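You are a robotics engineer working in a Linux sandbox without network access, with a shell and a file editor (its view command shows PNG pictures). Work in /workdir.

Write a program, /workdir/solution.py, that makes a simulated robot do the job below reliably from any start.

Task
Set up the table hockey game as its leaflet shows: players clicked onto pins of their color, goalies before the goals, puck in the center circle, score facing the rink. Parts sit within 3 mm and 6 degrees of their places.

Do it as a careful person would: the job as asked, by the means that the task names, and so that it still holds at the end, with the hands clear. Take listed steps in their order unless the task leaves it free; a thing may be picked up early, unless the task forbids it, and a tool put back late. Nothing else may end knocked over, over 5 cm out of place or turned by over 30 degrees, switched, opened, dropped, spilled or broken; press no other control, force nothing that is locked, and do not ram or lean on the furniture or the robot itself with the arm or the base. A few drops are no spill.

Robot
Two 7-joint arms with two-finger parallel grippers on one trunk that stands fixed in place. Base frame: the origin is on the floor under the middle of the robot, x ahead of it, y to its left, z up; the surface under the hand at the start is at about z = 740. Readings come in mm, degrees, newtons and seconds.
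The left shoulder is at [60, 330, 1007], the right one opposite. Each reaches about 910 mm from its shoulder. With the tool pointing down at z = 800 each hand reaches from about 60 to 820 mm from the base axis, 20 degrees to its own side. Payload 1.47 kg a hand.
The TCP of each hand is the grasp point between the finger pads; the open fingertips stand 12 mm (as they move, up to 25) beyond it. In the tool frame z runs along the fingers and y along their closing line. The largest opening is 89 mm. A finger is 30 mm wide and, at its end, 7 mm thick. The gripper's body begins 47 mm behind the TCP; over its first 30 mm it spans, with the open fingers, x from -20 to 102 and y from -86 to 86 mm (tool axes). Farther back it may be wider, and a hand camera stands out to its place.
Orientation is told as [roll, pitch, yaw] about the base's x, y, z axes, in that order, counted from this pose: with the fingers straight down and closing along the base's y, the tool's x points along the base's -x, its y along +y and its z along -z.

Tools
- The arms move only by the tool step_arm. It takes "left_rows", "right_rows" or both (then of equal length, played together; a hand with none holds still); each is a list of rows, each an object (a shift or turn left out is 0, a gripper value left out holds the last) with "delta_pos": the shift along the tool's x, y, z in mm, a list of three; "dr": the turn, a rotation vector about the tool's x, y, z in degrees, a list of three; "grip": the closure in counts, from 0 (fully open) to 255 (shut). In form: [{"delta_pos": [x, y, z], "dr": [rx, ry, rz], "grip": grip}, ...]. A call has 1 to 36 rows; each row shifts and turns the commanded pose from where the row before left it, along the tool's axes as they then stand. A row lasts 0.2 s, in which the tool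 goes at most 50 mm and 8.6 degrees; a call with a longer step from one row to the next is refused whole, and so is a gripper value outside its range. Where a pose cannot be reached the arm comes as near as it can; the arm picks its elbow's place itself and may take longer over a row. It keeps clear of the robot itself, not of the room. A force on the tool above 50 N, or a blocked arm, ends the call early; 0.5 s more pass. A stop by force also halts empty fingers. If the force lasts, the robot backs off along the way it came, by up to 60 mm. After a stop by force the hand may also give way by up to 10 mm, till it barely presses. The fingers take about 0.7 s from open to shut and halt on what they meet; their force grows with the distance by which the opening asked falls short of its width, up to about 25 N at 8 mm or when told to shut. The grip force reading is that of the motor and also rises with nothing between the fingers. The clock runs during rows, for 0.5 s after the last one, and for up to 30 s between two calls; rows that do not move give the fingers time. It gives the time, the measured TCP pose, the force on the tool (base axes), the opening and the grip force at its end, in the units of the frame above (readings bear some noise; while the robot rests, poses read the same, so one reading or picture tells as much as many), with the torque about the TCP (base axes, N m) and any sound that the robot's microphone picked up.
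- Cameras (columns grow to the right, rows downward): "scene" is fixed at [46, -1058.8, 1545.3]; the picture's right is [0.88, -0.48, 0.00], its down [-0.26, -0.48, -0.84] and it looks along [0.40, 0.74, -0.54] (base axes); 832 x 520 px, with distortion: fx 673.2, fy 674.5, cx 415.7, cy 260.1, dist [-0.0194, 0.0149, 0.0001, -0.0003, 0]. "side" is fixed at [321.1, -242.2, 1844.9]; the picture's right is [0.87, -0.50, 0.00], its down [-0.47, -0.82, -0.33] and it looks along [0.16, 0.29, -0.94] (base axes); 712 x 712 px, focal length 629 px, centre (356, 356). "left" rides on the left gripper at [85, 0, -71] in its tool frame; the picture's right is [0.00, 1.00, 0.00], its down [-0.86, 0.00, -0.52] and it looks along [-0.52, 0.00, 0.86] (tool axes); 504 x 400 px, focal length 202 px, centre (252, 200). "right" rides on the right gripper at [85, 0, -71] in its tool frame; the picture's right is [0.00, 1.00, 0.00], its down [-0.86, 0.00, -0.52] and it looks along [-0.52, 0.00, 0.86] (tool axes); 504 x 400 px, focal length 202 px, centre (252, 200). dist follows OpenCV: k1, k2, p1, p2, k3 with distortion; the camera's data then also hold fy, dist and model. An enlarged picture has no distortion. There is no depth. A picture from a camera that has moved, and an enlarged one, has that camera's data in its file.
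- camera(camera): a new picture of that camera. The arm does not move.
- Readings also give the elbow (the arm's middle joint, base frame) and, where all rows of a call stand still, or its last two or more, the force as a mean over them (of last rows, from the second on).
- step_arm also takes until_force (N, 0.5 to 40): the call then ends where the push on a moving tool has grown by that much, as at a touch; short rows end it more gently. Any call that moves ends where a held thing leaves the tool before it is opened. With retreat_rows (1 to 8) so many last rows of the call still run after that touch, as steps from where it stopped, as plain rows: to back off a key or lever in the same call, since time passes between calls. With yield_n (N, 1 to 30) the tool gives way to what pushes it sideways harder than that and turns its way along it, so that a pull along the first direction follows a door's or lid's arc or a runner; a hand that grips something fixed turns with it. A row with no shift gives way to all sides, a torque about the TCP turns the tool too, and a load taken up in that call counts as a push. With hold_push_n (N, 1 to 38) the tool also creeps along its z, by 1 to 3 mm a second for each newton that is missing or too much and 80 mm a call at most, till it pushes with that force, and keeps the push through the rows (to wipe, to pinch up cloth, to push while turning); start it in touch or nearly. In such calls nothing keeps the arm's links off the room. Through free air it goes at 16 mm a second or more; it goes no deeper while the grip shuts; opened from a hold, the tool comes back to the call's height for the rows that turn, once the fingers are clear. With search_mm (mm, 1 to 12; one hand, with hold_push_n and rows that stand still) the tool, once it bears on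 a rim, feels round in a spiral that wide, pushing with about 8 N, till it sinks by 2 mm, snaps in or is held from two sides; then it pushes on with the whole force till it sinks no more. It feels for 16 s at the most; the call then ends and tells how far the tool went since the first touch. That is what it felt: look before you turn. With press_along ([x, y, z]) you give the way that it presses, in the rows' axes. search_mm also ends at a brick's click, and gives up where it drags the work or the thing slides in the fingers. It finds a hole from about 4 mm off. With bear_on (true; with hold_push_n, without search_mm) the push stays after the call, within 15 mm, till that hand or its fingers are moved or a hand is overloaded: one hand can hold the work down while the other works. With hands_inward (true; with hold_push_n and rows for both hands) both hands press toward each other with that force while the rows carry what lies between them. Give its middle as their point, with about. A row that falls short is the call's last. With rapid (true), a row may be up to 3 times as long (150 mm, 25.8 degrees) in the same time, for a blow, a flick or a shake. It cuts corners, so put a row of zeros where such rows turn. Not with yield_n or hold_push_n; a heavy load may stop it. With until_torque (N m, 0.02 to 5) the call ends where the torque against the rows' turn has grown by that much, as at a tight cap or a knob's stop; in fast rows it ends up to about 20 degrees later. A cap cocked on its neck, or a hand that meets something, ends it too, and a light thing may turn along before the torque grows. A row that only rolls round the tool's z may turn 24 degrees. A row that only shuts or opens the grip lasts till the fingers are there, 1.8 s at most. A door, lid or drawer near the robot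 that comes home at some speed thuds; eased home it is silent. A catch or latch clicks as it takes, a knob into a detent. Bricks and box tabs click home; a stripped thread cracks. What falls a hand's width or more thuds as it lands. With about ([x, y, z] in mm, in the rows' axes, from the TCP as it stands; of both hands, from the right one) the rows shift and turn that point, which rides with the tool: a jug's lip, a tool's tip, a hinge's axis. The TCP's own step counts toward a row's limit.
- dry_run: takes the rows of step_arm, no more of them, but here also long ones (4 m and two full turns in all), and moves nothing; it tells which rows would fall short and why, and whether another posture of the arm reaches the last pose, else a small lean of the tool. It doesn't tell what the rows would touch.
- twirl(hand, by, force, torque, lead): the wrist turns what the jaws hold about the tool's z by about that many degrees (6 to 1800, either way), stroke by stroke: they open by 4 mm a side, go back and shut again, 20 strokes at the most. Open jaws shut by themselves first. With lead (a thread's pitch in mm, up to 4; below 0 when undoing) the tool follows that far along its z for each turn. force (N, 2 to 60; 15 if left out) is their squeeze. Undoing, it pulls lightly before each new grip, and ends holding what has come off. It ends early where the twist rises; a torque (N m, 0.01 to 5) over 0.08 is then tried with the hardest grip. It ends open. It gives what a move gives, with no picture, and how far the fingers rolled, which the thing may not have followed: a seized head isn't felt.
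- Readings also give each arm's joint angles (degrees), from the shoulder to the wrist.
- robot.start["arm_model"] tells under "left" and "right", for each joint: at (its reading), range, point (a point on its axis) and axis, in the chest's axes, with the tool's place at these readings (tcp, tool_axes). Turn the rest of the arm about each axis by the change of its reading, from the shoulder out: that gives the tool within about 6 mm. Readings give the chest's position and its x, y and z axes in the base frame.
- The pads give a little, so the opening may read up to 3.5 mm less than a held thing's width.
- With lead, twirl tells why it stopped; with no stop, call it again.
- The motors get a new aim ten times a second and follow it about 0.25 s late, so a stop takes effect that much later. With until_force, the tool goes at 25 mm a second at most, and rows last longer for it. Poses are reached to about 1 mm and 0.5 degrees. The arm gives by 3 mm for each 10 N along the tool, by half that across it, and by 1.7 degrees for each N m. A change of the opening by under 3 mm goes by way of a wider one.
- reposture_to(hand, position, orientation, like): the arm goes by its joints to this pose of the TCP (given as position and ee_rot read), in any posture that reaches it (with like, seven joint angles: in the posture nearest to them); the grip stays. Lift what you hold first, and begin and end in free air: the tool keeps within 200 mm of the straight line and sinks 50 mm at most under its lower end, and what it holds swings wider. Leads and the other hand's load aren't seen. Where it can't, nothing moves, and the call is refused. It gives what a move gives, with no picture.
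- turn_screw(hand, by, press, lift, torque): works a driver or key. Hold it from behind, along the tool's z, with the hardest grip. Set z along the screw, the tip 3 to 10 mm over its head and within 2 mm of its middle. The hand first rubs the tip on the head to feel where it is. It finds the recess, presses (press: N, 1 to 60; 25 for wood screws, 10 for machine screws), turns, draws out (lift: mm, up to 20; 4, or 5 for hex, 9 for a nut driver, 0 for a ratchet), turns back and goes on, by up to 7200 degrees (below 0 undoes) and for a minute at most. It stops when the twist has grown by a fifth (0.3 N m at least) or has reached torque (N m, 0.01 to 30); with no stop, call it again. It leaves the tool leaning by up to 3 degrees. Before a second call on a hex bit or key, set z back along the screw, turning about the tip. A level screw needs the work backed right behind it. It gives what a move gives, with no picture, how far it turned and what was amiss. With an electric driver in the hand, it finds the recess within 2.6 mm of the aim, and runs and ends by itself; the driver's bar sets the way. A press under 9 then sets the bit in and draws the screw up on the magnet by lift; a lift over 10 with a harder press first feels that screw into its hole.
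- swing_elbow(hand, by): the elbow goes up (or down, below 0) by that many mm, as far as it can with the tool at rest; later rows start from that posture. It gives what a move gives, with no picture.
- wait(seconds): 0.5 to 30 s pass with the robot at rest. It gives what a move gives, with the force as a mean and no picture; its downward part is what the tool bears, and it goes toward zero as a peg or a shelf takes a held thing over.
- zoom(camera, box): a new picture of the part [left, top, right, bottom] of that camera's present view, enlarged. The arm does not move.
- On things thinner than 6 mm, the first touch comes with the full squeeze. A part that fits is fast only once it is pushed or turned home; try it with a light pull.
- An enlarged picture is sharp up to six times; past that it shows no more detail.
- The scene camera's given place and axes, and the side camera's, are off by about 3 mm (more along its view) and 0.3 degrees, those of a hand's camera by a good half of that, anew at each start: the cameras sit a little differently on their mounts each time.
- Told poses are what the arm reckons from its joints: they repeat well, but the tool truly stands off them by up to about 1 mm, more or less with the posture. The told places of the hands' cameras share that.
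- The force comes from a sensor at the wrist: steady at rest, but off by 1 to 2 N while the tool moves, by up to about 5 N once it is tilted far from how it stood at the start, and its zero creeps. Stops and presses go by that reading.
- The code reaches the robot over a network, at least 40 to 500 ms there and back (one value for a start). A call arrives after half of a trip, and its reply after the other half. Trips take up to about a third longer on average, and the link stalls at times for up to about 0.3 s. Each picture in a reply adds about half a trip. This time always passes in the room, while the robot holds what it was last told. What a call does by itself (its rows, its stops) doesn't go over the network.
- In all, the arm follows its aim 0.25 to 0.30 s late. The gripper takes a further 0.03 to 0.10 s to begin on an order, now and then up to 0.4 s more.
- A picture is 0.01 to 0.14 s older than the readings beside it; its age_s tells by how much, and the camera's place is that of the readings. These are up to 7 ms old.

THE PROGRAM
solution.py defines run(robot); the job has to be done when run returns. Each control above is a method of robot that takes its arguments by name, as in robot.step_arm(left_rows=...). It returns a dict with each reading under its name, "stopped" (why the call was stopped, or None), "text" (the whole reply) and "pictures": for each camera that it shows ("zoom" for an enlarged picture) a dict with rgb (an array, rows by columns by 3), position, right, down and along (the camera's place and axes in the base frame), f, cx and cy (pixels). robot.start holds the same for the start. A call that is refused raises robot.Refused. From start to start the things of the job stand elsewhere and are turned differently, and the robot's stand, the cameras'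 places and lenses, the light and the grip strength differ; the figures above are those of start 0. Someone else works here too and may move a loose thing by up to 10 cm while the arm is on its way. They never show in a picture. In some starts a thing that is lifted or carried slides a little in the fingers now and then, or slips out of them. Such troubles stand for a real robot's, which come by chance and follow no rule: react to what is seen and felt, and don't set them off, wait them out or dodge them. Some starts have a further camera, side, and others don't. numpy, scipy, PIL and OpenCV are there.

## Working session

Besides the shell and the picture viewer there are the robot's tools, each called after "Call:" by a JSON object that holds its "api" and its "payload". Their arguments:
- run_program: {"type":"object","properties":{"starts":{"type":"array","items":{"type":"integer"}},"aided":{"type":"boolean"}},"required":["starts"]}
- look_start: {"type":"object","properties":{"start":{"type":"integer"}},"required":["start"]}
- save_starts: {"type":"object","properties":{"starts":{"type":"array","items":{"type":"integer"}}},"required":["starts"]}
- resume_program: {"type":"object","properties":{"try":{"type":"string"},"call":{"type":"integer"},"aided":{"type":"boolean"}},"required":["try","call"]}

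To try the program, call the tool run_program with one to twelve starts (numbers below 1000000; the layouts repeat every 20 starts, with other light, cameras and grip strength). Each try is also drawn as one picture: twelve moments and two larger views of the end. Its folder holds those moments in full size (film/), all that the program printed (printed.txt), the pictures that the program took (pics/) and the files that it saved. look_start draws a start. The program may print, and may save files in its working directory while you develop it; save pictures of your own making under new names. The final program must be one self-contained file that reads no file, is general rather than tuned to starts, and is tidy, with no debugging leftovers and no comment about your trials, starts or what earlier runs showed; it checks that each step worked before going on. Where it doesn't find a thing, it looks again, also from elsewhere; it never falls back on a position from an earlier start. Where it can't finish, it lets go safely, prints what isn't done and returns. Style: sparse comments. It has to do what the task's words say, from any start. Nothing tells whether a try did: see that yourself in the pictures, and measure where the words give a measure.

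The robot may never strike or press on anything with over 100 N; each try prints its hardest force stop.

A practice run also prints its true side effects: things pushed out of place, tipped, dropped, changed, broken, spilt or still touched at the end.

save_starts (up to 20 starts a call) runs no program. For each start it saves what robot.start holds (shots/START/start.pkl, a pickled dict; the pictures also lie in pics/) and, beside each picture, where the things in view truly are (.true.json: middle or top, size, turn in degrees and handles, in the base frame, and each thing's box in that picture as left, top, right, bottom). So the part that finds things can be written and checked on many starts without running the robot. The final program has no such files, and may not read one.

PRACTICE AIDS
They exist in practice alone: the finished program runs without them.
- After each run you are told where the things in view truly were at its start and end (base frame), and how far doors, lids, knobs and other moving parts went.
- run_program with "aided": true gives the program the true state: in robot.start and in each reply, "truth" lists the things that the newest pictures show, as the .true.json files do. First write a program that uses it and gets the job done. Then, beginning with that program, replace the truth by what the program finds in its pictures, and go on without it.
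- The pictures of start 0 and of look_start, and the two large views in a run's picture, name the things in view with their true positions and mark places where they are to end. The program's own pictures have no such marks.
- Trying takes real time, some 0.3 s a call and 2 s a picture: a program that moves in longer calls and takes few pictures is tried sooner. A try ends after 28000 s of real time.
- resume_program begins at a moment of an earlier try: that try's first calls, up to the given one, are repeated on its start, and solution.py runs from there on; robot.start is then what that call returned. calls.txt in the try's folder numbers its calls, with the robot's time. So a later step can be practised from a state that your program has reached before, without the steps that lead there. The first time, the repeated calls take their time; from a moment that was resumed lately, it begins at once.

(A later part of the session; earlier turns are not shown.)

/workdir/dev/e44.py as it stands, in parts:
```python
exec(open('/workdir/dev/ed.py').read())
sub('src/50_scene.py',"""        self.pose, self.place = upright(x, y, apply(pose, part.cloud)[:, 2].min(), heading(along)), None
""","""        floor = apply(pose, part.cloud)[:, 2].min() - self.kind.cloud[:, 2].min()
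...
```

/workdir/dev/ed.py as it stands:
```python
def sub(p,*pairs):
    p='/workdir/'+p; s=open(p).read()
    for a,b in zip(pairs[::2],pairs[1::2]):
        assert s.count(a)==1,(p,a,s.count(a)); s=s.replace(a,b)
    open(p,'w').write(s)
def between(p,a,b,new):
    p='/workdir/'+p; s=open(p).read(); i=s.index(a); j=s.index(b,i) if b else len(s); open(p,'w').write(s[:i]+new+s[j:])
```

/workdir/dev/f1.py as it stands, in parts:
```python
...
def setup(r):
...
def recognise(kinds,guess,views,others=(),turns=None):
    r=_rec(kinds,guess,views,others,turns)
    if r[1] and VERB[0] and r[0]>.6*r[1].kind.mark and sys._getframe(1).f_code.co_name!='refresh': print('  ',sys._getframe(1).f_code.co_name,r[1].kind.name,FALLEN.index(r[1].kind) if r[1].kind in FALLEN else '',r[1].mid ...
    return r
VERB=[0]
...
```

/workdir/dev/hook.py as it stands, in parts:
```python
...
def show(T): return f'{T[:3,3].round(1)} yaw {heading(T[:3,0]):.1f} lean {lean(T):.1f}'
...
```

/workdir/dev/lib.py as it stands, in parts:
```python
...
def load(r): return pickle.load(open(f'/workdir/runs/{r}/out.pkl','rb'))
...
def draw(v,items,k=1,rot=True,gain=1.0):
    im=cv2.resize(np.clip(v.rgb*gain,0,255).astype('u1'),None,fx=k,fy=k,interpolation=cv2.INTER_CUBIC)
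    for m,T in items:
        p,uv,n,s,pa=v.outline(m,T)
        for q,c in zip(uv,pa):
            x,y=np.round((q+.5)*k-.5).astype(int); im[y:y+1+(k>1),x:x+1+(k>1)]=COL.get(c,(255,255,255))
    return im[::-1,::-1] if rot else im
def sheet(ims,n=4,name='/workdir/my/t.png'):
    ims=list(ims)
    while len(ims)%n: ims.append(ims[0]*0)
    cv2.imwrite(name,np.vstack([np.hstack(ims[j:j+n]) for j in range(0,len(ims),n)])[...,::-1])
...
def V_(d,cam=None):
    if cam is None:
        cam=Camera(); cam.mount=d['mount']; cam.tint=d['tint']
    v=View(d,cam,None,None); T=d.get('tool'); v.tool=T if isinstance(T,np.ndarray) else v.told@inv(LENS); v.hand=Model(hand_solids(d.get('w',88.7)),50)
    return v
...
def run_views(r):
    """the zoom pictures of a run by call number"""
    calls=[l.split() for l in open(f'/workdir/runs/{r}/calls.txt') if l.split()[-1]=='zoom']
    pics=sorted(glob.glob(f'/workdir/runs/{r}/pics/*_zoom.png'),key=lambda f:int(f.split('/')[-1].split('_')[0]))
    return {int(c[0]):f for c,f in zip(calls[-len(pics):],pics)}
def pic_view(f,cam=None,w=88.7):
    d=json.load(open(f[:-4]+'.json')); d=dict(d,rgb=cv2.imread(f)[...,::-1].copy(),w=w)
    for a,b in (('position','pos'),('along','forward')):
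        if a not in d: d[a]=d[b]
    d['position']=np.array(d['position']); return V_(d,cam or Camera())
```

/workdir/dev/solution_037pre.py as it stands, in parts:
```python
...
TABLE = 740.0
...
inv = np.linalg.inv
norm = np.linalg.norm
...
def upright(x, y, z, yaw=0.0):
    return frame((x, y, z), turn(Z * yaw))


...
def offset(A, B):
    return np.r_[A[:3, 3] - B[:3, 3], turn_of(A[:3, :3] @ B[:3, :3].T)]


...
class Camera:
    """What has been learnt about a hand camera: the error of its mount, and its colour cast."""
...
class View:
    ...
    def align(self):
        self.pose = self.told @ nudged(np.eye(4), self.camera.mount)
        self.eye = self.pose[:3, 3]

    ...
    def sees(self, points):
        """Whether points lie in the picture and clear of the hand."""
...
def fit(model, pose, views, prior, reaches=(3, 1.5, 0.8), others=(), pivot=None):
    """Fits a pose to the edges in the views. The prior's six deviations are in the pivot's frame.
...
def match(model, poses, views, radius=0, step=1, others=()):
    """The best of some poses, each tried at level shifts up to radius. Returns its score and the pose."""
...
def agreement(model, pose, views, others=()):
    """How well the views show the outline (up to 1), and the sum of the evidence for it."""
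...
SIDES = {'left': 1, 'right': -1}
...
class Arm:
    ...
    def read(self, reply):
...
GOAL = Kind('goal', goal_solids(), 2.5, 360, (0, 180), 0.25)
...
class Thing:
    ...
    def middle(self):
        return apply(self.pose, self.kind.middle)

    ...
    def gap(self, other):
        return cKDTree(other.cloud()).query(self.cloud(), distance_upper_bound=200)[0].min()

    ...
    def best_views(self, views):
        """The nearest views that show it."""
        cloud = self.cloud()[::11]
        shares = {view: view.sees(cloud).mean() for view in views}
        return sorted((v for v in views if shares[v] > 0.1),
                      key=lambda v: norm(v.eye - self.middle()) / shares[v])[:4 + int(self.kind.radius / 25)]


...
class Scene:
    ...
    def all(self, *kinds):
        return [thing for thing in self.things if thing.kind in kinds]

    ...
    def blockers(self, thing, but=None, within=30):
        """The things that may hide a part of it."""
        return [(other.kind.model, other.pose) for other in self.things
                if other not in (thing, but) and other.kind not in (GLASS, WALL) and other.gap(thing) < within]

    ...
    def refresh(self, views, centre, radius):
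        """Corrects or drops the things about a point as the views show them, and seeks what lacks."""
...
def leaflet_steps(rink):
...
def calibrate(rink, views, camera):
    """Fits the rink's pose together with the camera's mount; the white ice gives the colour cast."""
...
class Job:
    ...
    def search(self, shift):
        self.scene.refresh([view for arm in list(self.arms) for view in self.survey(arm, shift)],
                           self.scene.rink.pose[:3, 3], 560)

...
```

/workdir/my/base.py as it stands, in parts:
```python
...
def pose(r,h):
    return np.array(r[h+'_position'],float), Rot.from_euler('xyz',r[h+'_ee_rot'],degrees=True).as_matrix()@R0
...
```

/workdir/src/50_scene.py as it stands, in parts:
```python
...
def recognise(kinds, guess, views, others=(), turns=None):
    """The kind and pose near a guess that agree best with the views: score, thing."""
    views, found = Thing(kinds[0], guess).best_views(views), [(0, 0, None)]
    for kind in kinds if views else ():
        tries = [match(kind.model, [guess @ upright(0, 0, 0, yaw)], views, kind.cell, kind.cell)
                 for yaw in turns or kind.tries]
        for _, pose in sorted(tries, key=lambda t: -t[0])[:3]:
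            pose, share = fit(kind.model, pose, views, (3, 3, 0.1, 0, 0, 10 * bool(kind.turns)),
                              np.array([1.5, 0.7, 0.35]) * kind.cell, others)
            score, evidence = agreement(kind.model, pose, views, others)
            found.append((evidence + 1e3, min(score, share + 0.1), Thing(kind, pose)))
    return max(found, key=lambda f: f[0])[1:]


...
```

```bash
cd /workdir; cmp solution.py dev/solution_038.py && echo same; ls runs/038_start120 runs/038_start120/film; cat runs/038_start120/printed.txt; sed -n 80,150p runs/038_start120/calls.txt | cut -c1-160; cat dev/endcheck2.py; cat dev/f1.py
```

```text
same
runs/038_start120:
calls.txt
film
film.png
pics
printed.txt
solution.py

runs/038_start120/film:
00_0s.png
01_19s.png
02_45s.png
03_61s.png
04_89s.png
05_110s.png
06_173s.png
07_220s.png
08_276s.png
09_333s.png
10_429s.png
11_499s.png
Looking again: the goal is not where it was.
Looking again: the goal does not stand where it was put.
Not done: goal, purple goalie, purple skater, purple skater, purple skater, purple skater, purple skater, orange goalie, orange skater, orange skater, orange skater, orange skater, orange skater, puck, end screen, end screen, post, post, scoreboard
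80 128.1 s step_arm
81 128.2 s zoom
82 128.5 s zoom
83 163.7 s step_arm
84 163.8 s zoom
85 169.4 s step_arm
86 170.5 s step_arm
87 170.8 s zoom
88 171.1 s zoom
89 172.7 s step_arm
90 172.9 s zoom
91 173.2 s zoom
92 179.8 s step_arm
93 180.0 s zoom
94 180.3 s zoom
95 188.2 s step_arm
96 188.3 s zoom
97 195.4 s step_arm
98 203.1 s step_arm
99 204.0 s step_arm
100 204.2 s zoom
101 205.4 s step_arm
102 208.6 s step_arm
103 210.5 s step_arm
104 212.4 s step_arm
105 220.0 s step_arm
106 220.2 s zoom
107 221.3 s step_arm
108 225.1 s step_arm
109 226.2 s step_arm
110 228.0 s step_arm
111 228.2 s zoom
112 234.2 s step_arm
113 236.3 s reposture_to
114 242.5 s step_arm
115 242.7 s zoom
116 244.0 s step_arm
117 247.1 s step_arm
118 248.8 s step_arm
119 250.7 s step_arm
120 255.6 s step_arm
121 255.7 s zoom
122 256.9 s step_arm
123 260.1 s step_arm
124 261.7 s step_arm
125 272.7 s step_arm
126 273.9 s step_arm
127 275.6 s step_arm
128 275.7 s zoom
129 283.8 s step_arm
130 285.3 s step_arm
131 285.5 s zoom
132 285.8 s zoom
133 288.0 s step_arm
134 288.1 s zoom
135 288.4 s zoom
136 294.8 s step_arm
137 295.0 s zoom
138 295.3 s zoom
139 305.7 s step_arm
140 307.2 s step_arm
141 307.4 s zoom
142 307.6 s zoom
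143 309.8 s step_arm
144 310.0 s zoom
145 310.3 s zoom
146 313.1 s step_arm
147 313.3 s zoom
148 313.6 s zoom
149 316.6 s step_arm
150 316.8 s zoom
"""measures the orange figures in the close-ups of unaided runs: run:cx:cy ..."""
exec(open('/workdir/dev/lib.py').read())
for arg in sys.argv[1:]:
    r,cx,cy=arg.split(':'); fs=sorted(glob.glob(f'/workdir/runs/{r}/pics/*_zoom.json'),key=lambda f:int(os.path.basename(f).split('_')[0]))
    rink=upright(float(cx),float(cy),TABLE,-90); cam=Camera(); V=[]
    for f in fs[46:]:
        d=json.load(open(f))
        if d['position'][2]<1000: V.append(V_(dict(d,rgb=cv2.imread(f[:-4]+'png')[...,::-1].copy(),w=37),cam))
    ice=apply(rink,grid(np.arange(-170,171,10),np.arange(-85,86,10),[FLOOR]).reshape(-1,3))
    cam.tint=np.median(np.concatenate([sample(np.dstack(v.chroma()),v.project(ice[v.sees(ice)])) for v in V]),0)
    P=[Thing(p.kind,p.pose) for s in leaflet_steps(rink)[:4] for p in s]; line=''
    for t in P[8:14]:
        others=[(o.kind.model,o.pose) for o in P if o is not t and o.gap(t)<60]; best=(0,)
        for v in V:
            if v.inside(v.project(t.cloud())).all() and norm(v.eye-t.middle())<260:
                T,sh=fit(t.kind.model,t.pose,[v],(3,3,.3,.3,.3,8),(4,2,1,.8),others)
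                if sh>best[0]: best=(sh,T,v)
        sh,T,v=best; R,_=fit(RINK.model,rink,[v],(2,2,.4,0,0,.2),(3.5,1.5,.8),others+[(t.kind.model,T)],frame(T[:3,3]))
        d=offset(rink@inv(R)@T,t.pose); line+=f' {norm(d[:2]):.1f}mm/{d[5]:+.1f}({sh:.2f})'
    print(r[9:],line,flush=True)
exec(open('/workdir/dev/lib.py').read())
def setup(r):
    fn=f'/workdir/dev/scene_{r}.pkl'; P=run_views(r); C=sorted(P)
    if not os.path.exists(fn):
        cams=[Camera(),Camera()]; V=[pic_view(P[c],cams[0]) for c in C[:2]]
        rink=recognise((RINK,),seek(RINK.model,TABLE,V,(500,0),350,360,5)[0],V)[1].pose; S=[]
        for k,cam in enumerate(cams):
            cs=C[2+22*k:24+22*k]; rink=calibrate(rink,[pic_view(P[c],cam) for c in cs[:4]],cam); S+=[pic_view(P[c],cam) for c in cs[4:]]
        sc=Scene(rink); sc.find(S,rink[:3,3],510)
        pickle.dump((rink,[c.__dict__ for c in cams],[(t.kind.name,t.pose) for t in sc.things[1:]],sc.ground),open(fn,'wb'))
    rink,cd,th,ground=pickle.load(open(fn,'rb')); cams=[Camera(),Camera()]
    for c,d in zip(cams,cd): c.__dict__.update(d)
    K={k.name:k for k in (*STOCK,WALL)}; sc=Scene(rink); sc.things+=[Thing(K[n],T) for n,T in th]; sc.ground=ground
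    return P,cams,sc
def place(sc,n):
    for p in sum(leaflet_steps(sc.rink.pose),[])[:n]:
        t=next(t for t in sc.all(p.kind) if not t.place); t.pose,t.place=p.pose,p
_rec=recognise
def recognise(kinds,guess,views,others=(),turns=None):
    r=_rec(kinds,guess,views,others,turns)
    if r[1] and VERB[0] and r[0]>.6*r[1].kind.mark and sys._getframe(1).f_code.co_name!='refresh': print('  ',sys._getframe(1).f_code.co_name,r[1].kind.name,FALLEN.index(r[1].kind) if r[1].kind in FALLEN else '',r[1].middle(),f'{heading(r[1].pose[:3,0]):.0f} {r[0]:.2f}',sc.vacant(r[1].kind)(r[1].pose))
    return r
VERB=[0]
if __name__=='__main__' and len(sys.argv)>1:
    r=sys.argv[1]; P,cams,sc=setup(r); a,b=map(int,sys.argv[2:4]); kind={'b':BOARD,'p':POST}[sys.argv[4]]; place(sc,int(sys.argv[5])); pt=np.array(eval(sys.argv[6]),float)
    sc.things.remove(next(t for t in sc.all(kind) if not t.place)); V=[pic_view(P[c],cams[int(sys.argv[7])]) for c in P if a<=c<=b]; VERB[0]=1; n=len(sc.things)
    t0=time.time(); sc.refresh(V,pt,160); print(time.time()-t0,'s',len(V))
    new=[t for t in sc.things if t.kind.standing is kind and not t.place]
    for t in new: print('FOUND',t.kind.name,t.kind in FALLEN and FALLEN.index(t.kind),t.middle(),show(t.pose))
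    sheet([draw(v,[(t.kind.model,t.pose) for t in new],1,gain=1.2) for v in V[:6]],3)
```

View /workdir/runs/038_start120/film.png

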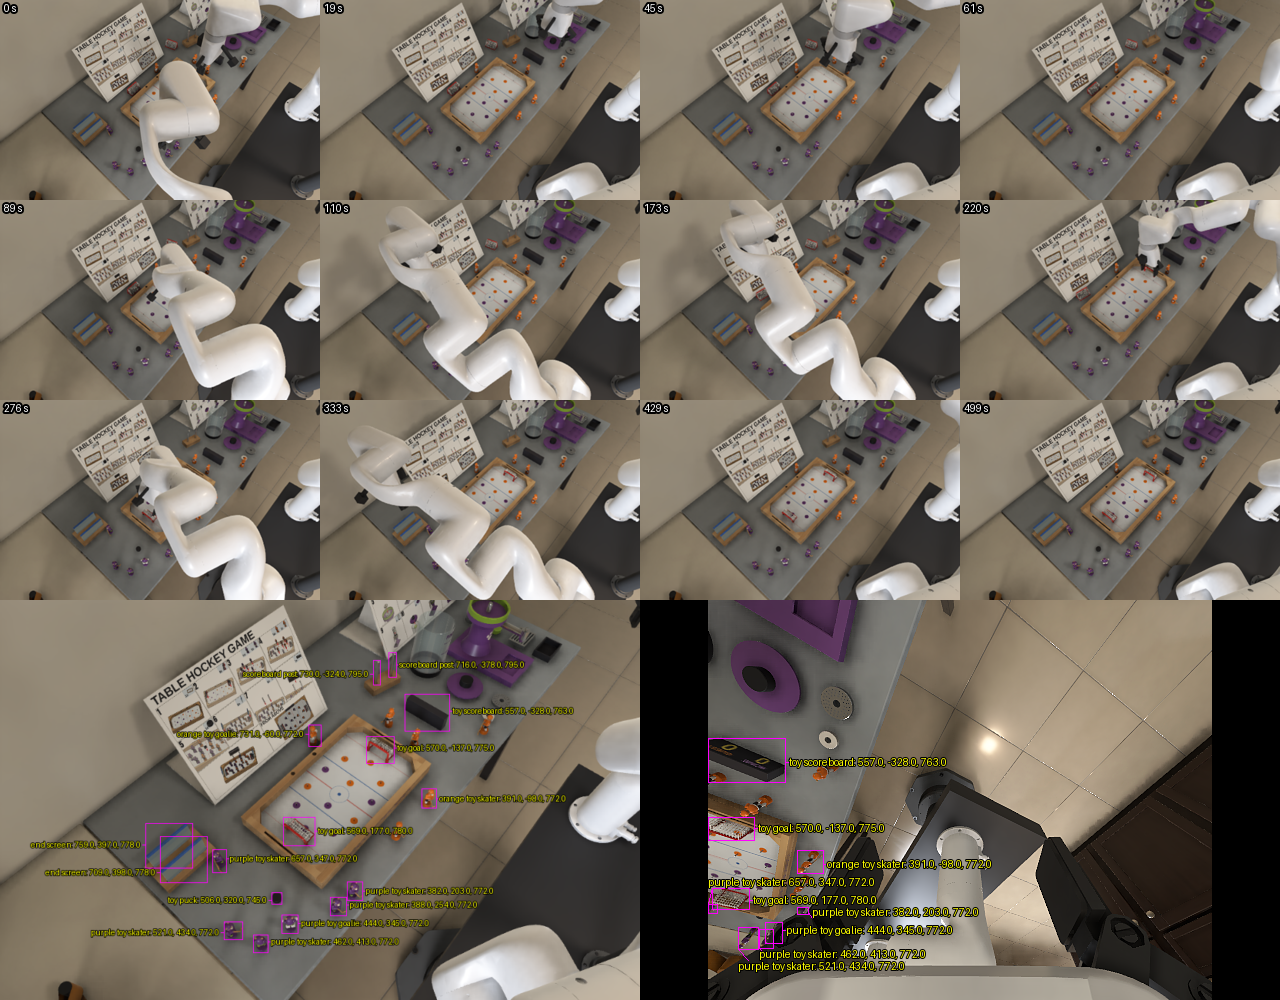

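```bash
cd /workdir; export OMP_NUM_THREADS=1 OPENBLAS_NUM_THREADS=1; cat > dev/g7.py <<'E'
exec(open('/workdir/dev/lib.py').read())
P=run_views('038_start120')
ims=[]
for c in (84,96,100,115,121,128,131,134,137):
    im=cv2.imread(P[c])[::-1,::-1,::-1].copy(); cv2.putText(im,str(c),(4,16),0,.6,(255,255,0),2); ims.append(im)
sheet(ims,3)
E
python3 dev/g7.py; cat src/25_models.py
```

```text
FLOOR, BOARDS = 16.0, 40.0
PINS = [(126, 0), (92, 58), (92, -58), (43, 0), (-34, 74), (-34, -74)]  # orange; purple is mirrored
TEAMS = {'purple': -1, 'orange': 1}
GOAL_LINE, SLOT, HOLE = 155, 201.4, (40, 116)


def rink_solids():
    solids = []
    for team, s in TEAMS.items():
        solids += box('wood', (-210, s * 107, 0), (210, s * 125, BOARDS))
        solids += box('wood', (s * 192, -125, 0), (s * 210, 125, BOARDS))
        solids += box('blue', (s * 64 - 0.65, -107, FLOOR), (s * 64 + 0.65, 107, FLOOR + 0.05))
        solids += box('red', (-0.75, s * 25, FLOOR), (0.75, s * 107, FLOOR + 0.05))
        solids += box('red', (s * GOAL_LINE - 0.3, -95, FLOOR), (s * GOAL_LINE + 0.3, 95, FLOOR + 0.05))
        solids += box('black', (s * SLOT - 2.1, -55.2, BOARDS), (s * SLOT + 2.1, 55.2, BOARDS + 0.05))
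        solids += disc('black', s * HOLE[0], HOLE[1], BOARDS, BOARDS + 0.05, 5.2)
        for x, y in PINS:
            solids += disc(team, s * x, y, FLOOR, FLOOR + 0.05, 8.9) + disc('none', s * x, y, FLOOR, FLOOR + 8, 1.5)
        for t in (-1, 1):
            solids += disc('none', s * GOAL_LINE, t * 30, FLOOR, FLOOR + 8, 1.5)
            solids += rod('none', (s * 162, t * 115, 20), (s * 200, t * 77, 20), (19.9, 8), BOX)
    return solids + box('none', (-192, -107, 0), (192, 107, FLOOR)) + disc('blue', 0, 0, FLOOR, FLOOR + 0.05, 3.8)


def figure_solids(team, goalie):
    trim = 'white' if team == 'orange' else 'green'
    solids = (disc(team, 0, 0, 0, 11.6, 10.6) + ball(team, (0, 0, 40.7), (8.7, 6.9, 9.9))
              + ball('wood', (0, -0.8, 54.9), 6.2) + ball(team, (0, 0.1, 58.6), (7.1, 7.1, 5))
              + ball('white', (0, -6.9, 53), 2.65) + disc(trim, 0, 0, 33.5, 33.8, (8.25, 6.5))
              + limb(team, [(8.45, 0.4, 45.6), (10.5, -2, 38.2), (3.1, -7.7, 33.2)], 3)
              + limb(team, [(-8.45, 0.4, 45.6), (-10.5, -2, 38.2), (-2.9, -7.8, 39.2)], 3)
              + rod('wood', (-3.8, -8.8, 41.2), (8.2, -14.6, 3.3), (0.85, 1.15), BOX)
              + rod('wood', (8.2, -14.6, 3.3), (16.3, -15.6, 2.8), (0.5, 1.3), BOX))
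    for s, ankle in ((1, (5.9, 3.3, 12.5)), (-1, (-6.1, -2.8, 13))):
        solids += ball('wood', (s * 6.1, 0.2, 62.6), (2.25, 1.5, 2.5))
        if goalie:
            solids += ball('white', (s * 12.4, -5.8, 35.6), (4.2, 3.5, 5))
            solids += box('white', (s * 1.1, -6, 12.5), (s * 9.5, 4, 31))
        else:
            solids += limb('black', [(s * 4.35, 1.6, 31.3), (s * 4.85, -1.75, 23.9)], 3.7)
            solids += limb(trim, [(s * 4.85, -1.75, 23.9), ankle], 2.55)
    return solids


def goal_solids():
    half = [(0, 30, 5), (0, 30, 31), (0, 28.65, 34.15), (0, 25.5, 35.5)]
    solids = limb('red', half + [(x, -y, z) for x, y, z in half[::-1]], 2.7)
    solids += box('red', (-29, -31.5, 0), (-26, 31.5, 3))
    for y in (-30, 30):
        solids += disc('red', 0, y, 0, 11, 4.7) + box('red', (-29, y - 1.5, 0), (0, y + 1.5, 3))
    for y in (-30, -10, 10, 30):
        solids += rod('none', (-3, y, 35), (-16, y, 31), 0.2) + rod('none', (-16, y, 31), (-28, y, 3), 0.2)
    return solids


def board_solids():
    return box('slate', (-60, -11, 0), (60, 11, 46)) + sum(
        (rod('yellow', (x, -11, 17.6), (x, -11.1, 17.6), (8.9, 12.1)) for x in (-29, 29)), [])


def screen_solids():
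    return box('blue', (-55, -3, 60), (55, 3, 66)) + box('steel', (-54, -2, 0), (54, 2, 60))


def post_solids():
    return disc('steel', 0, 0, 0, 99.7, 5) + disc('white', 0, 0, 99.7, 100, 5)


def finger_tip(opening):
    """How far the fingertips stand beyond the TCP."""
    return math.sqrt(55 ** 2 - (opening / 2 - 8.9) ** 2) - 30


def hand_solids(opening):
    y, tip = opening / 2, finger_tip(opening)
    solids = (box('none', (-22, -53, -50), (22, 53, -90)) + box('none', (-38, -53, -90), (38, 53, -150))
              + box('none', (-57, -30, -85), (0, 30, -125)) + box('none', (-52, -52, -150), (52, 52, -300))
              + box('none', (75, -13, -72), (111, 13, -103)) + box('none', (30, -13, -95), (90, 13, -130)))
    for s in (-1, 1):
        solids += box('none', (-15.5, s * y, tip), (15.5, s * (y + 7), tip - 50))
        solids += box('none', (-11, s * y, tip - 10), (11, s * (y + 14), tip - 50))
        solids += rod('none', (0, s * (y + 12), tip - 44), (0, s * (0.7 * y + 45), tip - 77), (17, 9), BOX)
        solids += box('none', (-12, s * 40, tip - 72), (12, s * (0.7 * y + 53), tip - 95))
    return solids
```

View /workdir/my/t.png

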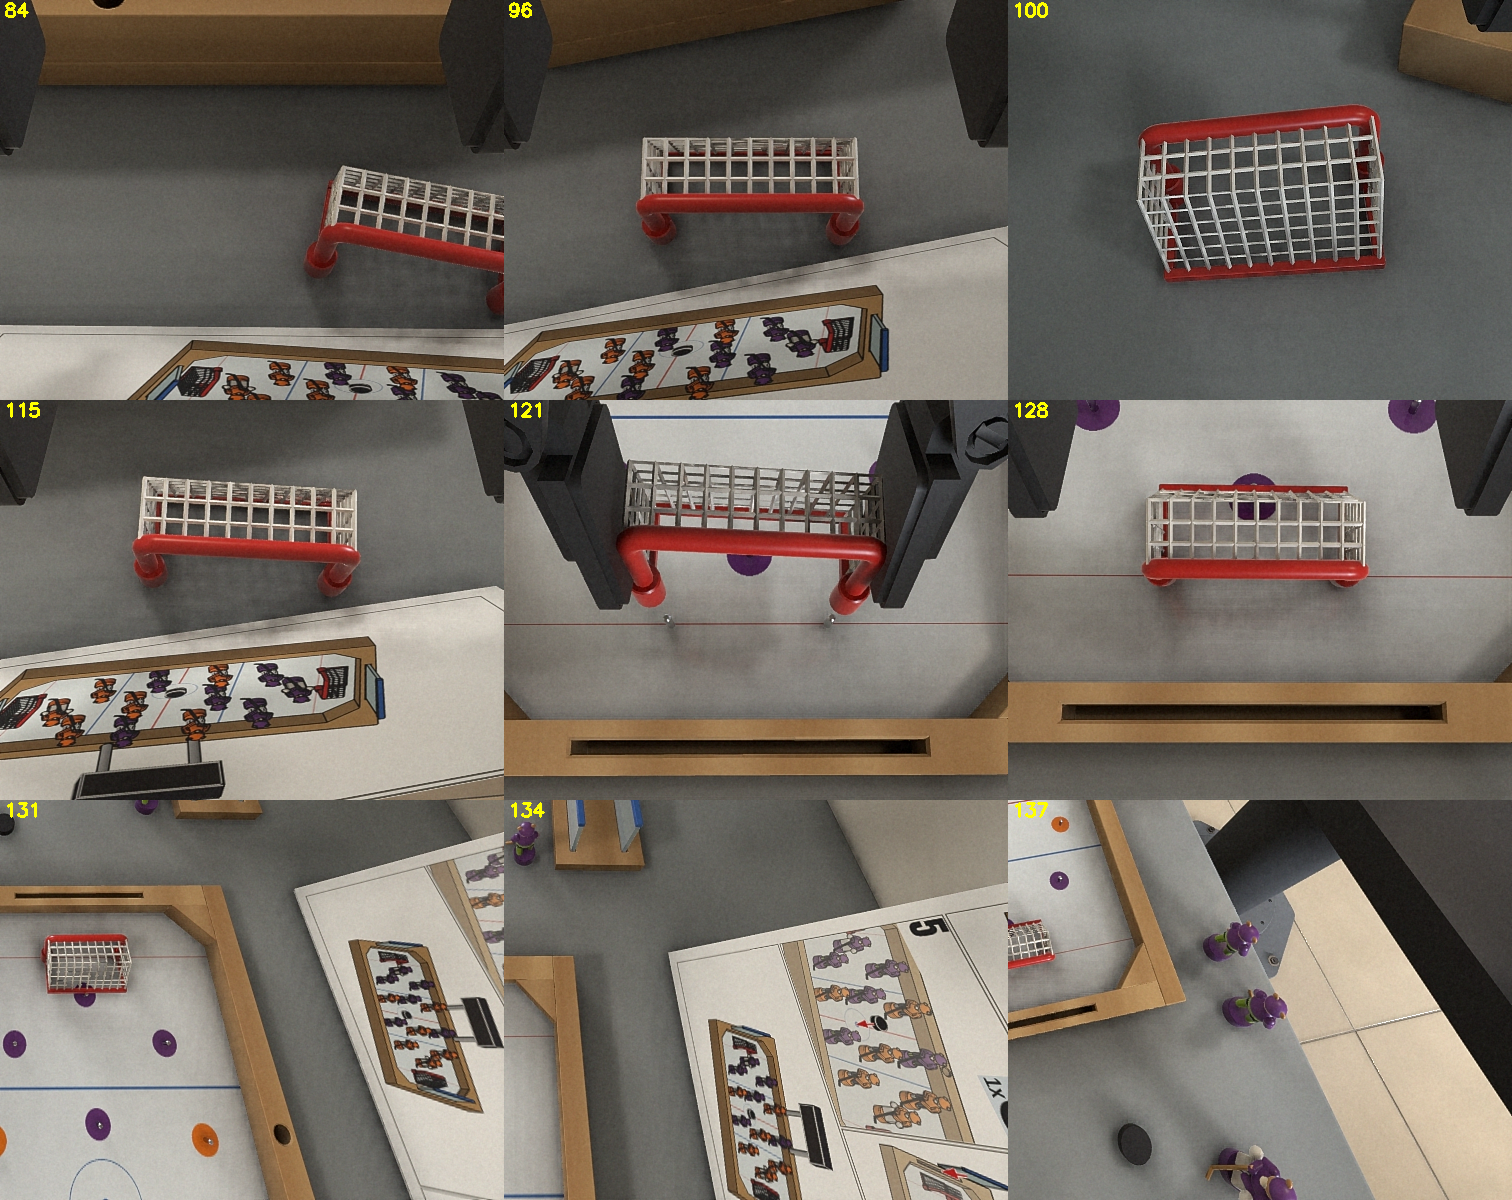

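```bash
cd /workdir; export OMP_NUM_THREADS=1 OPENBLAS_NUM_THREADS=1; cat > dev/g8.py <<'E'
import sys; sys.argv=sys.argv[:1]
exec(open('/workdir/dev/f1.py').read())
P,cams,sc=setup('038_start120')
for t in sc.all(GOAL): print(show(t.pose),t.middle())
g=max(sc.all(GOAL),key=lambda t:t.pose[1,3])
V=[pic_view(P[c],cams[1]) for c in P if 87<=c<=94]; VERB[0]=1
sc.things.remove(g); sc.refresh(V,g.middle(),160)
g=max(sc.all(GOAL),key=lambda t:t.pose[1,3]); print('now',show(g.pose))
VERB[0]=0
def both(pose,vs):
    for yaw in (0,180):
        s,p=match(GOAL.model,[pose@upright(0,0,0,yaw)],vs,GOAL.cell,GOAL.cell)
        p,sh=fit(GOAL.model,p,vs,(3,3,.1,0,0,10),np.array([1.5,.7,.35])*GOAL.cell)
        print('  ',yaw,f'match {s:.2f} share {sh:.2f}',np.round(agreement(GOAL.model,p,vs),2),show(p)); yield p
print('far'); list(both(g.pose,g.best_views(V)))
ims=[]
for c in (96,115):
    v=pic_view(P[c],cams[1],81); print(c)
    for p in both(g.pose,[v]): ims.append(draw(v,[(GOAL.model,p)],1,gain=1.1))
for v in g.best_views(V)[:2]: ims.append(draw(v,[(GOAL.model,g.pose)],1,gain=1.1))
sheet(ims,3)
E
time python3 dev/g8.py
```

```text
[750.64 112.13 740.15] yaw 0.02 lean 0.00 [738.37 112.13 759.25]
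[ 792.13 -258.6   740.3 ] yaw -76.65 lean 0.00 [ 789.29 -246.66  759.4 ]
   find goal  [756.16 167.86 759.07] -12 0.58 True
now [768.17 165.36 739.97] yaw -11.76 lean 0.00
far
   0 match 0.68 share 0.61 [ 0.59 33.18] [768.17 165.38 739.94] yaw -11.70 lean 0.00
   180 match 0.36 share 0.31 [0.29 3.62] [768.14 165.64 739.96] yaw 168.62 lean 0.00
96
   0 match 0.72 share 0.57 [ 0.6  11.35] [767.55 165.12 739.99] yaw -11.54 lean 0.00
   180 match 0.40 share 0.40 [0.44 6.8 ] [767.59 165.14 739.98] yaw 168.54 lean 0.00
115
   0 match 0.65 share 0.52 [ 0.59 10.7 ] [767.52 164.72 739.99] yaw -11.61 lean 0.00
   180 match 0.48 share 0.44 [0.47 7.37] [767.51 164.73 739.98] yaw 168.38 lean 0.00
real	0m54.871s
user	0m54.557s
sys	0m0.268s
```

View /workdir/my/t.png

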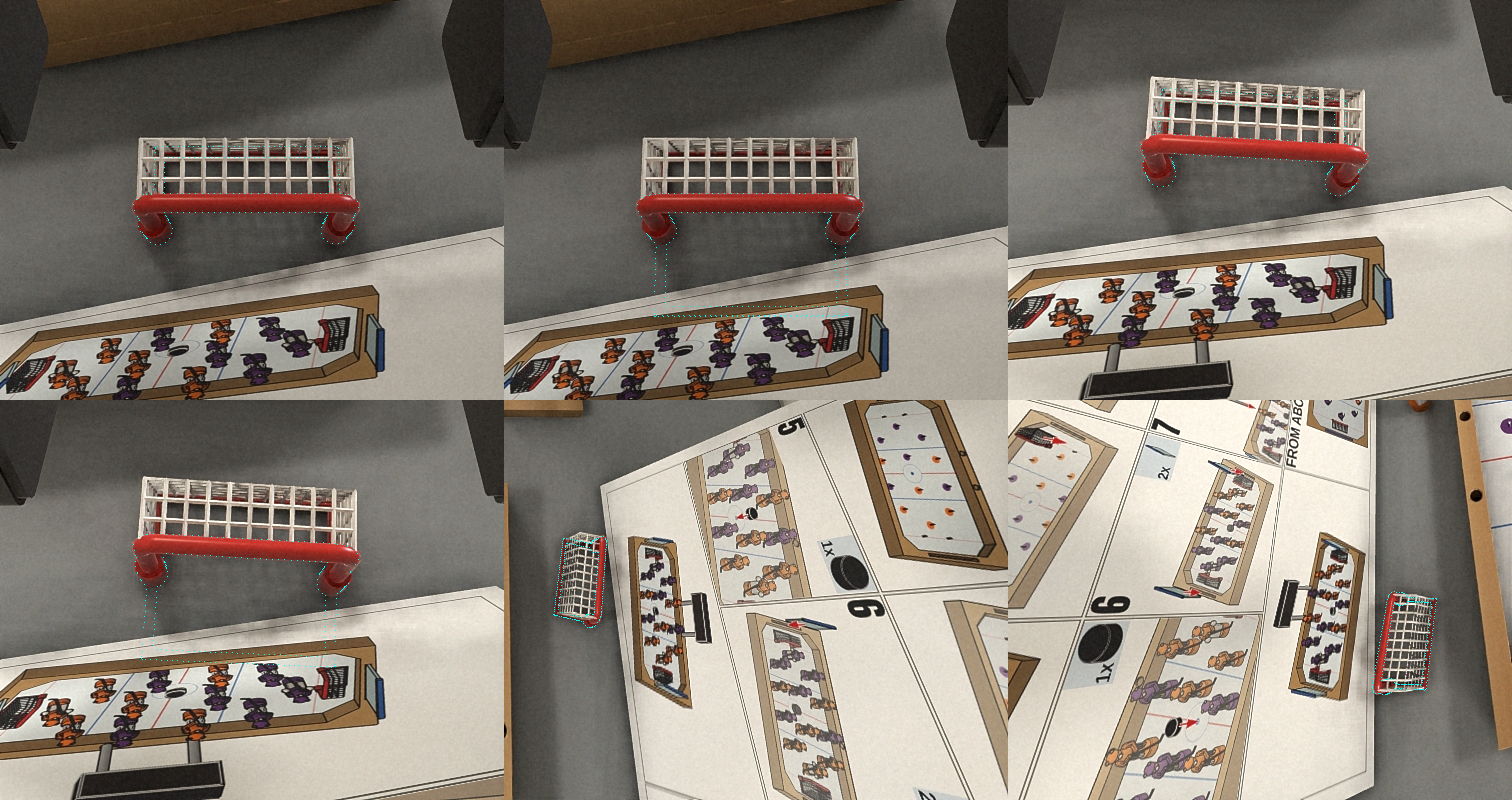

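```bash
cd /workdir; export OMP_NUM_THREADS=1 OPENBLAS_NUM_THREADS=1; cat > dev/g9.py <<'E'
import sys; sys.argv=sys.argv[:1]
exec(open('/workdir/dev/f1.py').read())
P,cams,sc=setup('038_start120')
g=max(sc.all(GOAL),key=lambda t:t.pose[1,3]); g.pose=upright(768.2,165.4,740,-11.7)
print([ (t.kind.name,show(t.pose),round(t.gap(g),1)) for t in sc.things if t is not g and t.gap(g)<30])
B=sc.blockers(g)
for c in (96,115):
    v=pic_view(P[c],cams[1],81)
    for yaw in (0,180):
        s,t=recognise((GOAL,),g.pose@upright(0,0,0,yaw),[v],B,(0,)); print(c,yaw,f'{s:.2f}',np.round(agreement(GOAL.model,t.pose,[v],B),2))
    print(c,'chosen',show(recognise((GOAL,),g.pose,[v],B)[1].pose))
E
python3 dev/g9.py; echo; grep -hE "rec confirm goal" runs/*/trace.txt | awk '{print}' | wc -l; grep -E "rec confirm goal" runs/*/trace.txt | python3 -c "
import sys,re
for l in sys.stdin:
    m=re.search(r'\[(.*?)\]',l)
    if m and abs(float(m.group(1).split()[2]))>30: print(l.strip())"
```

```text
[('leaflet', '[784.82  40.28 741.72] yaw -0.91 lean 0.00', np.float64(7.1))]
96 0 0.61 [ 0.61 11.37]
96 180 0.77 [ 0.77 13.69]
96 chosen [767.59 165.14 740.01] yaw 168.56 lean 0.00
115 0 0.59 [ 0.59 10.7 ]
115 180 0.75 [ 0.75 13.22]
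115 chosen [767.52 164.73 740.01] yaw 168.38 lean 0.00

172
runs/017_start1/trace.txt: 149  297.3   rec confirm goal v 64 [ -2.5  -2.5 180. ] 0.00
runs/017_start2/trace.txt: 170  383.8   rec confirm goal v 68 [  -2.5   -0.  -180. ] 0.00
runs/020_start6/trace.txt:  84  168.4   rec confirm goal v 46 [ -2.5  -2.5 180. ] 0.00
runs/022_start32/trace.txt:  99  188.5   rec confirm goal v 49 [   6.7   -1.9 -179.1] 0.14
runs/022_start48/trace.txt:  83  155.4   rec confirm goal v 46 [   2.     2.5 -176. ] 0.03
runs/027_start73/trace.txt: 106  209.1   rec confirm goal v 53 [ -2.5  -2.5 180. ] 0.00
runs/027_start78/trace.txt:  85  190.4   rec confirm goal v 46 [ -2.5  -2.5 180. ] 0.00
```

```bash
cd /workdir; export OMP_NUM_THREADS=1 OPENBLAS_NUM_THREADS=1; time python3 dev/endcheck2.py 038_start121:469:-120 038_start122:419:30 038_start123:520:-120 038_start124:470:-170 038_start125:420:30 038_start126:520:-20 038_start127:570:-120 038_start128:570:-170 038_start129:420:30
```

```text
121  0.6mm/-1.0(0.51) 0.4mm/+1.5(0.65) 1.8mm/-0.3(0.63) 2.1mm/-0.0(0.77) 0.6mm/-0.8(0.71) 0.9mm/-1.1(0.75)
122  0.3mm/-0.9(0.74) 0.4mm/-0.8(0.78) 1.7mm/-2.0(0.78) 0.4mm/-1.7(0.79) 1.2mm/+0.0(0.74) 3.1mm/-2.5(0.68)
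123  0.7mm/-0.8(0.50) 1.6mm/-0.8(0.76) 2.0mm/-0.3(0.56) 0.5mm/-1.8(0.73) 0.7mm/-1.4(0.70) 1.3mm/-1.8(0.49)
124  1.1mm/-0.4(0.59) 0.4mm/+0.8(0.62) 1.7mm/+2.7(0.59) 1.6mm/+0.2(0.72) 0.8mm/-0.6(0.69) 1.6mm/-1.3(0.74)
125  0.6mm/-1.0(0.67) 1.6mm/+0.2(0.59) 1.3mm/-1.6(0.76) 0.7mm/+0.1(0.75) 0.7mm/-0.7(0.71) 0.8mm/-0.6(0.65)
126  0.3mm/-0.1(0.49) 0.7mm/+0.1(0.67) 1.0mm/-1.3(0.74) 1.2mm/-2.1(0.58) 0.6mm/-1.3(0.69) 0.8mm/-1.5(0.73)
127  1.1mm/-0.7(0.49) 1.9mm/+0.1(0.48) 1.5mm/-1.2(0.52) 0.3mm/-2.1(0.52) 0.8mm/-1.4(0.59) 1.9mm/-1.1(0.76)
128  1.4mm/-1.0(0.61) 0.8mm/+0.2(0.67) 1.0mm/-0.6(0.60) 2.7mm/+0.1(0.77) 0.9mm/-0.7(0.67) 1.6mm/-1.8(0.74)
129  0.6mm/-0.6(0.67) 0.7mm/-0.5(0.70) 1.5mm/-1.2(0.68) 0.3mm/-0.4(0.69) 0.7mm/-1.2(0.63) 1.4mm/-0.9(0.70)
real	0m24.778s
user	0m23.059s
sys	0m1.155s
```

```bash
cd /workdir; export OMP_NUM_THREADS=1 OPENBLAS_NUM_THREADS=1; rm -rf dev/src_038; cp -r src dev/src_038; cat > dev/e45.py <<'E'
exec(open('/workdir/dev/ed.py').read())
sub('src/50_scene.py',"""            score, evidence = agreement(kind.model, pose, views, others)
""","""            score, evidence = agreement(kind.model, pose, views, others)
            if kind is GOAL:  # its base hardly shows through the net, so a turn that hides the base would win
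                evidence = agreement(kind.model, pose, views)[1]
""")
E
python3 dev/e45.py; python3 dev/g9.py
cat > dev/g10.py <<'E'
exec(open('/workdir/dev/lib.py').read())
rows=[]
for r in sorted(glob.glob('/workdir/runs/02[2-9]*_*')+glob.glob('/workdir/runs/03[0-7]*_*')):
    r=os.path.basename(r)
    try: L=load(r)
    except Exception: continue
    F=[f for f in L['fits'] if f[0]=='confirm' and f[1]=='goal' and f[5]>.2]
    if not F: continue
    cams={}
    for s in SIDES: cams[s]=Camera(); cams[s].__dict__.update(L.get(s,{}))
    for c,n,k,g,p,s in F:
        d=L['views'][k]; v=V_(dict(d,rgb=cv2.imdecode(d['png'],1)),cams[d['side']]); e=[]
        for yaw in (0,180):
            _,t=recognise((GOAL,),p@upright(0,0,0,yaw),[v],(),(0,)); e.append(agreement(GOAL.model,t.pose,[v])[1])
        rows.append((e[0]-e[1],r,k,*e))
rows.sort(); print(len(rows))
for x in rows[:8]: print(x[1],x[2],np.round([x[0],*x[3:]],1))
print('median',np.median([x[0] for x in rows]))
E
time python3 dev/g10.py
```

```text
[('leaflet', '[784.82  40.28 741.72] yaw -0.91 lean 0.00', np.float64(7.1))]
96 0 0.61 [ 0.61 11.37]
96 180 0.77 [ 0.77 13.69]
96 chosen [767.56 165.11 740.02] yaw -11.53 lean 0.00
115 0 0.59 [ 0.59 10.7 ]
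115 180 0.75 [ 0.75 13.22]
115 chosen [767.53 164.72 740.02] yaw -11.60 lean 0.00
117
022_start48 53 [2.6 9.9 7.3]
026_start65 49 [2.9 9.6 6.7]
027_start79 46 [3.  9.7 6.6]
026_start64 46 [ 3.1 10.2  7.1]
037_start65 53 [ 3.3 10.   6.7]
022_start25 49 [ 3.7 11.4  7.8]
037_start117 89 [ 4.1 10.8  6.7]
026_start68 56 [4.6 9.1 4.5]
median 11.118627044512856
real	0m11.830s
user	0m8.628s
sys	0m1.968s
```

```bash
cd /workdir; export OMP_NUM_THREADS=1 OPENBLAS_NUM_THREADS=1; ls runs/038_start122/pics | tail -4; cat $(ls runs/038_start122/pics/*_zoom.json | tail -1); echo; cat > dev/endcheck3.py <<'E'
"""measures all figures in the last twelve pictures of unaided runs: run:cx:cy ..."""
exec(open('/workdir/dev/lib.py').read())
ims=[]
for arg in sys.argv[1:]:
    r,cx,cy=arg.split(':'); P=run_views(r); C=sorted(P)[-12:]
    rink=upright(float(cx),float(cy),TABLE,-90); V=[]
    for cs in (C[:6],C[6:]):
        cam=Camera(); vs=[pic_view(P[c],cam) for c in cs]; R=calibrate(rink,vs,cam)
        for v in vs: v.told=rink@inv(R)@v.told; v.align()
        V+=vs
    T=[Thing(p.kind,p.pose) for s in leaflet_steps(rink) for p in s]; out=[]
    for t in T[2:14]:
        others=[(o.kind.model,o.pose) for o in T if o is not t and o.gap(t)<60]
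        p,sh=fit(t.kind.model,t.pose,t.best_views(V),(3,3,3,.3,.3,8),(4,2,1,.8),others); out.append(offset(p,t.pose))
    out=np.array(out); print(r[9:],'orange xy',norm(out[6:,:2],axis=1).round(1),'z',out[6:,2].round(1),'yaw',out[6:,5].round(0),'| purple max',norm(out[:6,:2],axis=1).max().round(1),abs(out[:6,2]).max().round(1),abs(out[:6,5]).max().round(0),flush=True)
    v=max(V,key=lambda v:sum(v.sees(t.middle()[None]).sum() for t in T[8:14])+.1*sum(v.sees(t.middle()[None]).sum() for t in T))
    im=v.rgb.astype('u1').copy(); cv2.putText(im,r[9:],(4,20),0,.7,(255,255,0),2); ims.append(im)
cv2.imwrite('/workdir/my/end.png',np.vstack([np.hstack((ims+[ims[0]*0]*3)[j:j+3]) for j in range(0,len(ims),3)])[...,::-1])
E
time python3 dev/endcheck3.py 038_start121:469:-120 038_start122:419:30 038_start123:520:-120 038_start124:470:-170 038_start125:420:30 038_start126:520:-20 038_start127:570:-120 038_start128:570:-170 038_start129:420:30
```

```text
625_zoom.json
625_zoom.png
626_zoom.json
626_zoom.png
{"position": [452.7, 75.7, 1120.8], "right": [-0.9859, -0.1671, 0.0015], "down": [-0.1423, 0.8442, 0.5167], "along": [-0.0876, 0.5092, -0.8561], "f": 403.0, "cx": 0.0, "cy": 400.0, "age_s": 0.04}
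121 orange xy [0.3 0.2 0.3 0.2 0.5 0.2] z [0.9 1.8 3.3 2.7 0.2 3.6] yaw [-0.  0. -2. -0. -1. -1.] | purple max 1.7 3.6 1.0
122 orange xy [0.2 0.1 0.3 0.1 0.7 0.5] z [ 0.2  1.   1.1  1.  -0.4  1.4] yaw [ 0. -0. -1. -1. -0. -0.] | purple max 0.8 1.7 2.0
123 orange xy [0.3 0.4 0.6 0.9 0.5 0.8] z [ 0.3  0.4  1.1 -0.8 -0.2  0.7] yaw [ 1.  0.  3.  1. -1. -0.] | purple max 0.8 2.3 2.0
124 orange xy [0.2 0.1 0.5 0.1 0.2 0.1] z [0.3 1.  2.6 1.8 1.2 3.8] yaw [-0. -0.  2. -0. -1. -0.] | purple max 1.5 3.5 1.0
125 orange xy [0.3 0.3 0.6 0.2 0.1 0.3] z [1.  1.5 2.3 1.4 1.3 3.3] yaw [ 0. -0. -1. -0. -0.  0.] | purple max 1.5 3.5 1.0
126 orange xy [0.2 0.2 0.6 0.2 0.3 0.5] z [-0.2  0.5  2.8  2.4  1.6  3.7] yaw [ 0. -0. -1. -2. -1. -1.] | purple max 1.9 3.9 1.0
127 orange xy [0.3 0.4 0.6 0.5 0.5 0.5] z [-0.3  0.4  1.7  0.5  0.3  2.2] yaw [ 0.  0.  0.  0. -2. -1.] | purple max 0.7 2.1 1.0
128 orange xy [0.3 0.3 0.5 0.3 0.2 0.4] z [0.9 2.  3.1 2.2 1.1 3.1] yaw [ 0. -1.  0.  0. -1. -1.] | purple max 2.0 3.7 2.0
129 orange xy [0.2 0.4 0.8 0.4 0.6 0.6] z [-0.5  0.9  1.9  1.8  0.4  2.9] yaw [ 0.  0.  1.  0. -2.  0.] | purple max 1.7 4.1 1.0
real	0m24.940s
user	0m22.005s
sys	0m2.911s
```

View /workdir/my/end.png

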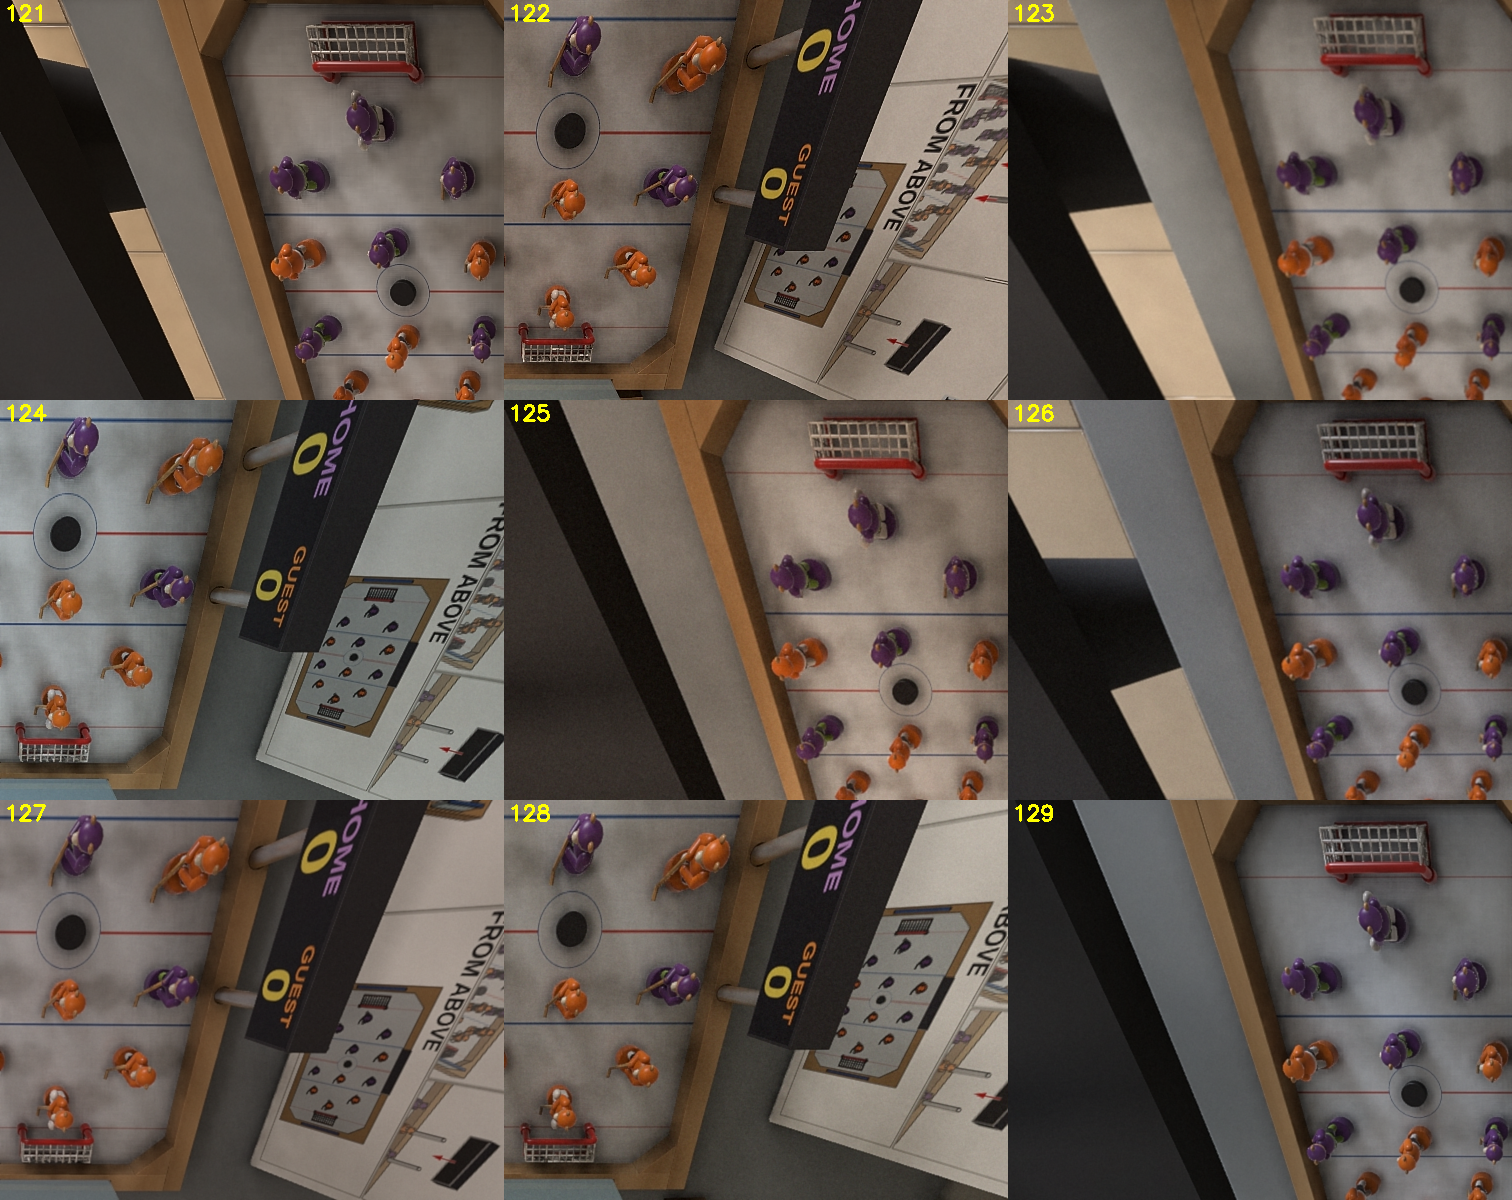

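```bash
cd /workdir; export OMP_NUM_THREADS=1 OPENBLAS_NUM_THREADS=1; python3 - <<'E'
import glob,os
calls=[l.split() for l in open('/workdir/runs/038_start129/calls.txt')]
# look_about = three pairs of zooms
z=[int(c[0]) for c in calls if c[-1]=='zoom']
pairs=[a for a,b in zip(z,z[1:]) if b==a+1 and a>85]
print([(a,calls[a-1][1]) for a in pairs])
E
```

```text
[(302, '728.6'), (305, '731.8'), (308, '739.2'), (432, '1015.5'), (435, '1018.5'), (438, '1026.0'), (442, '1036.8'), (445, '1039.9'), (448, '1047.3')]
```

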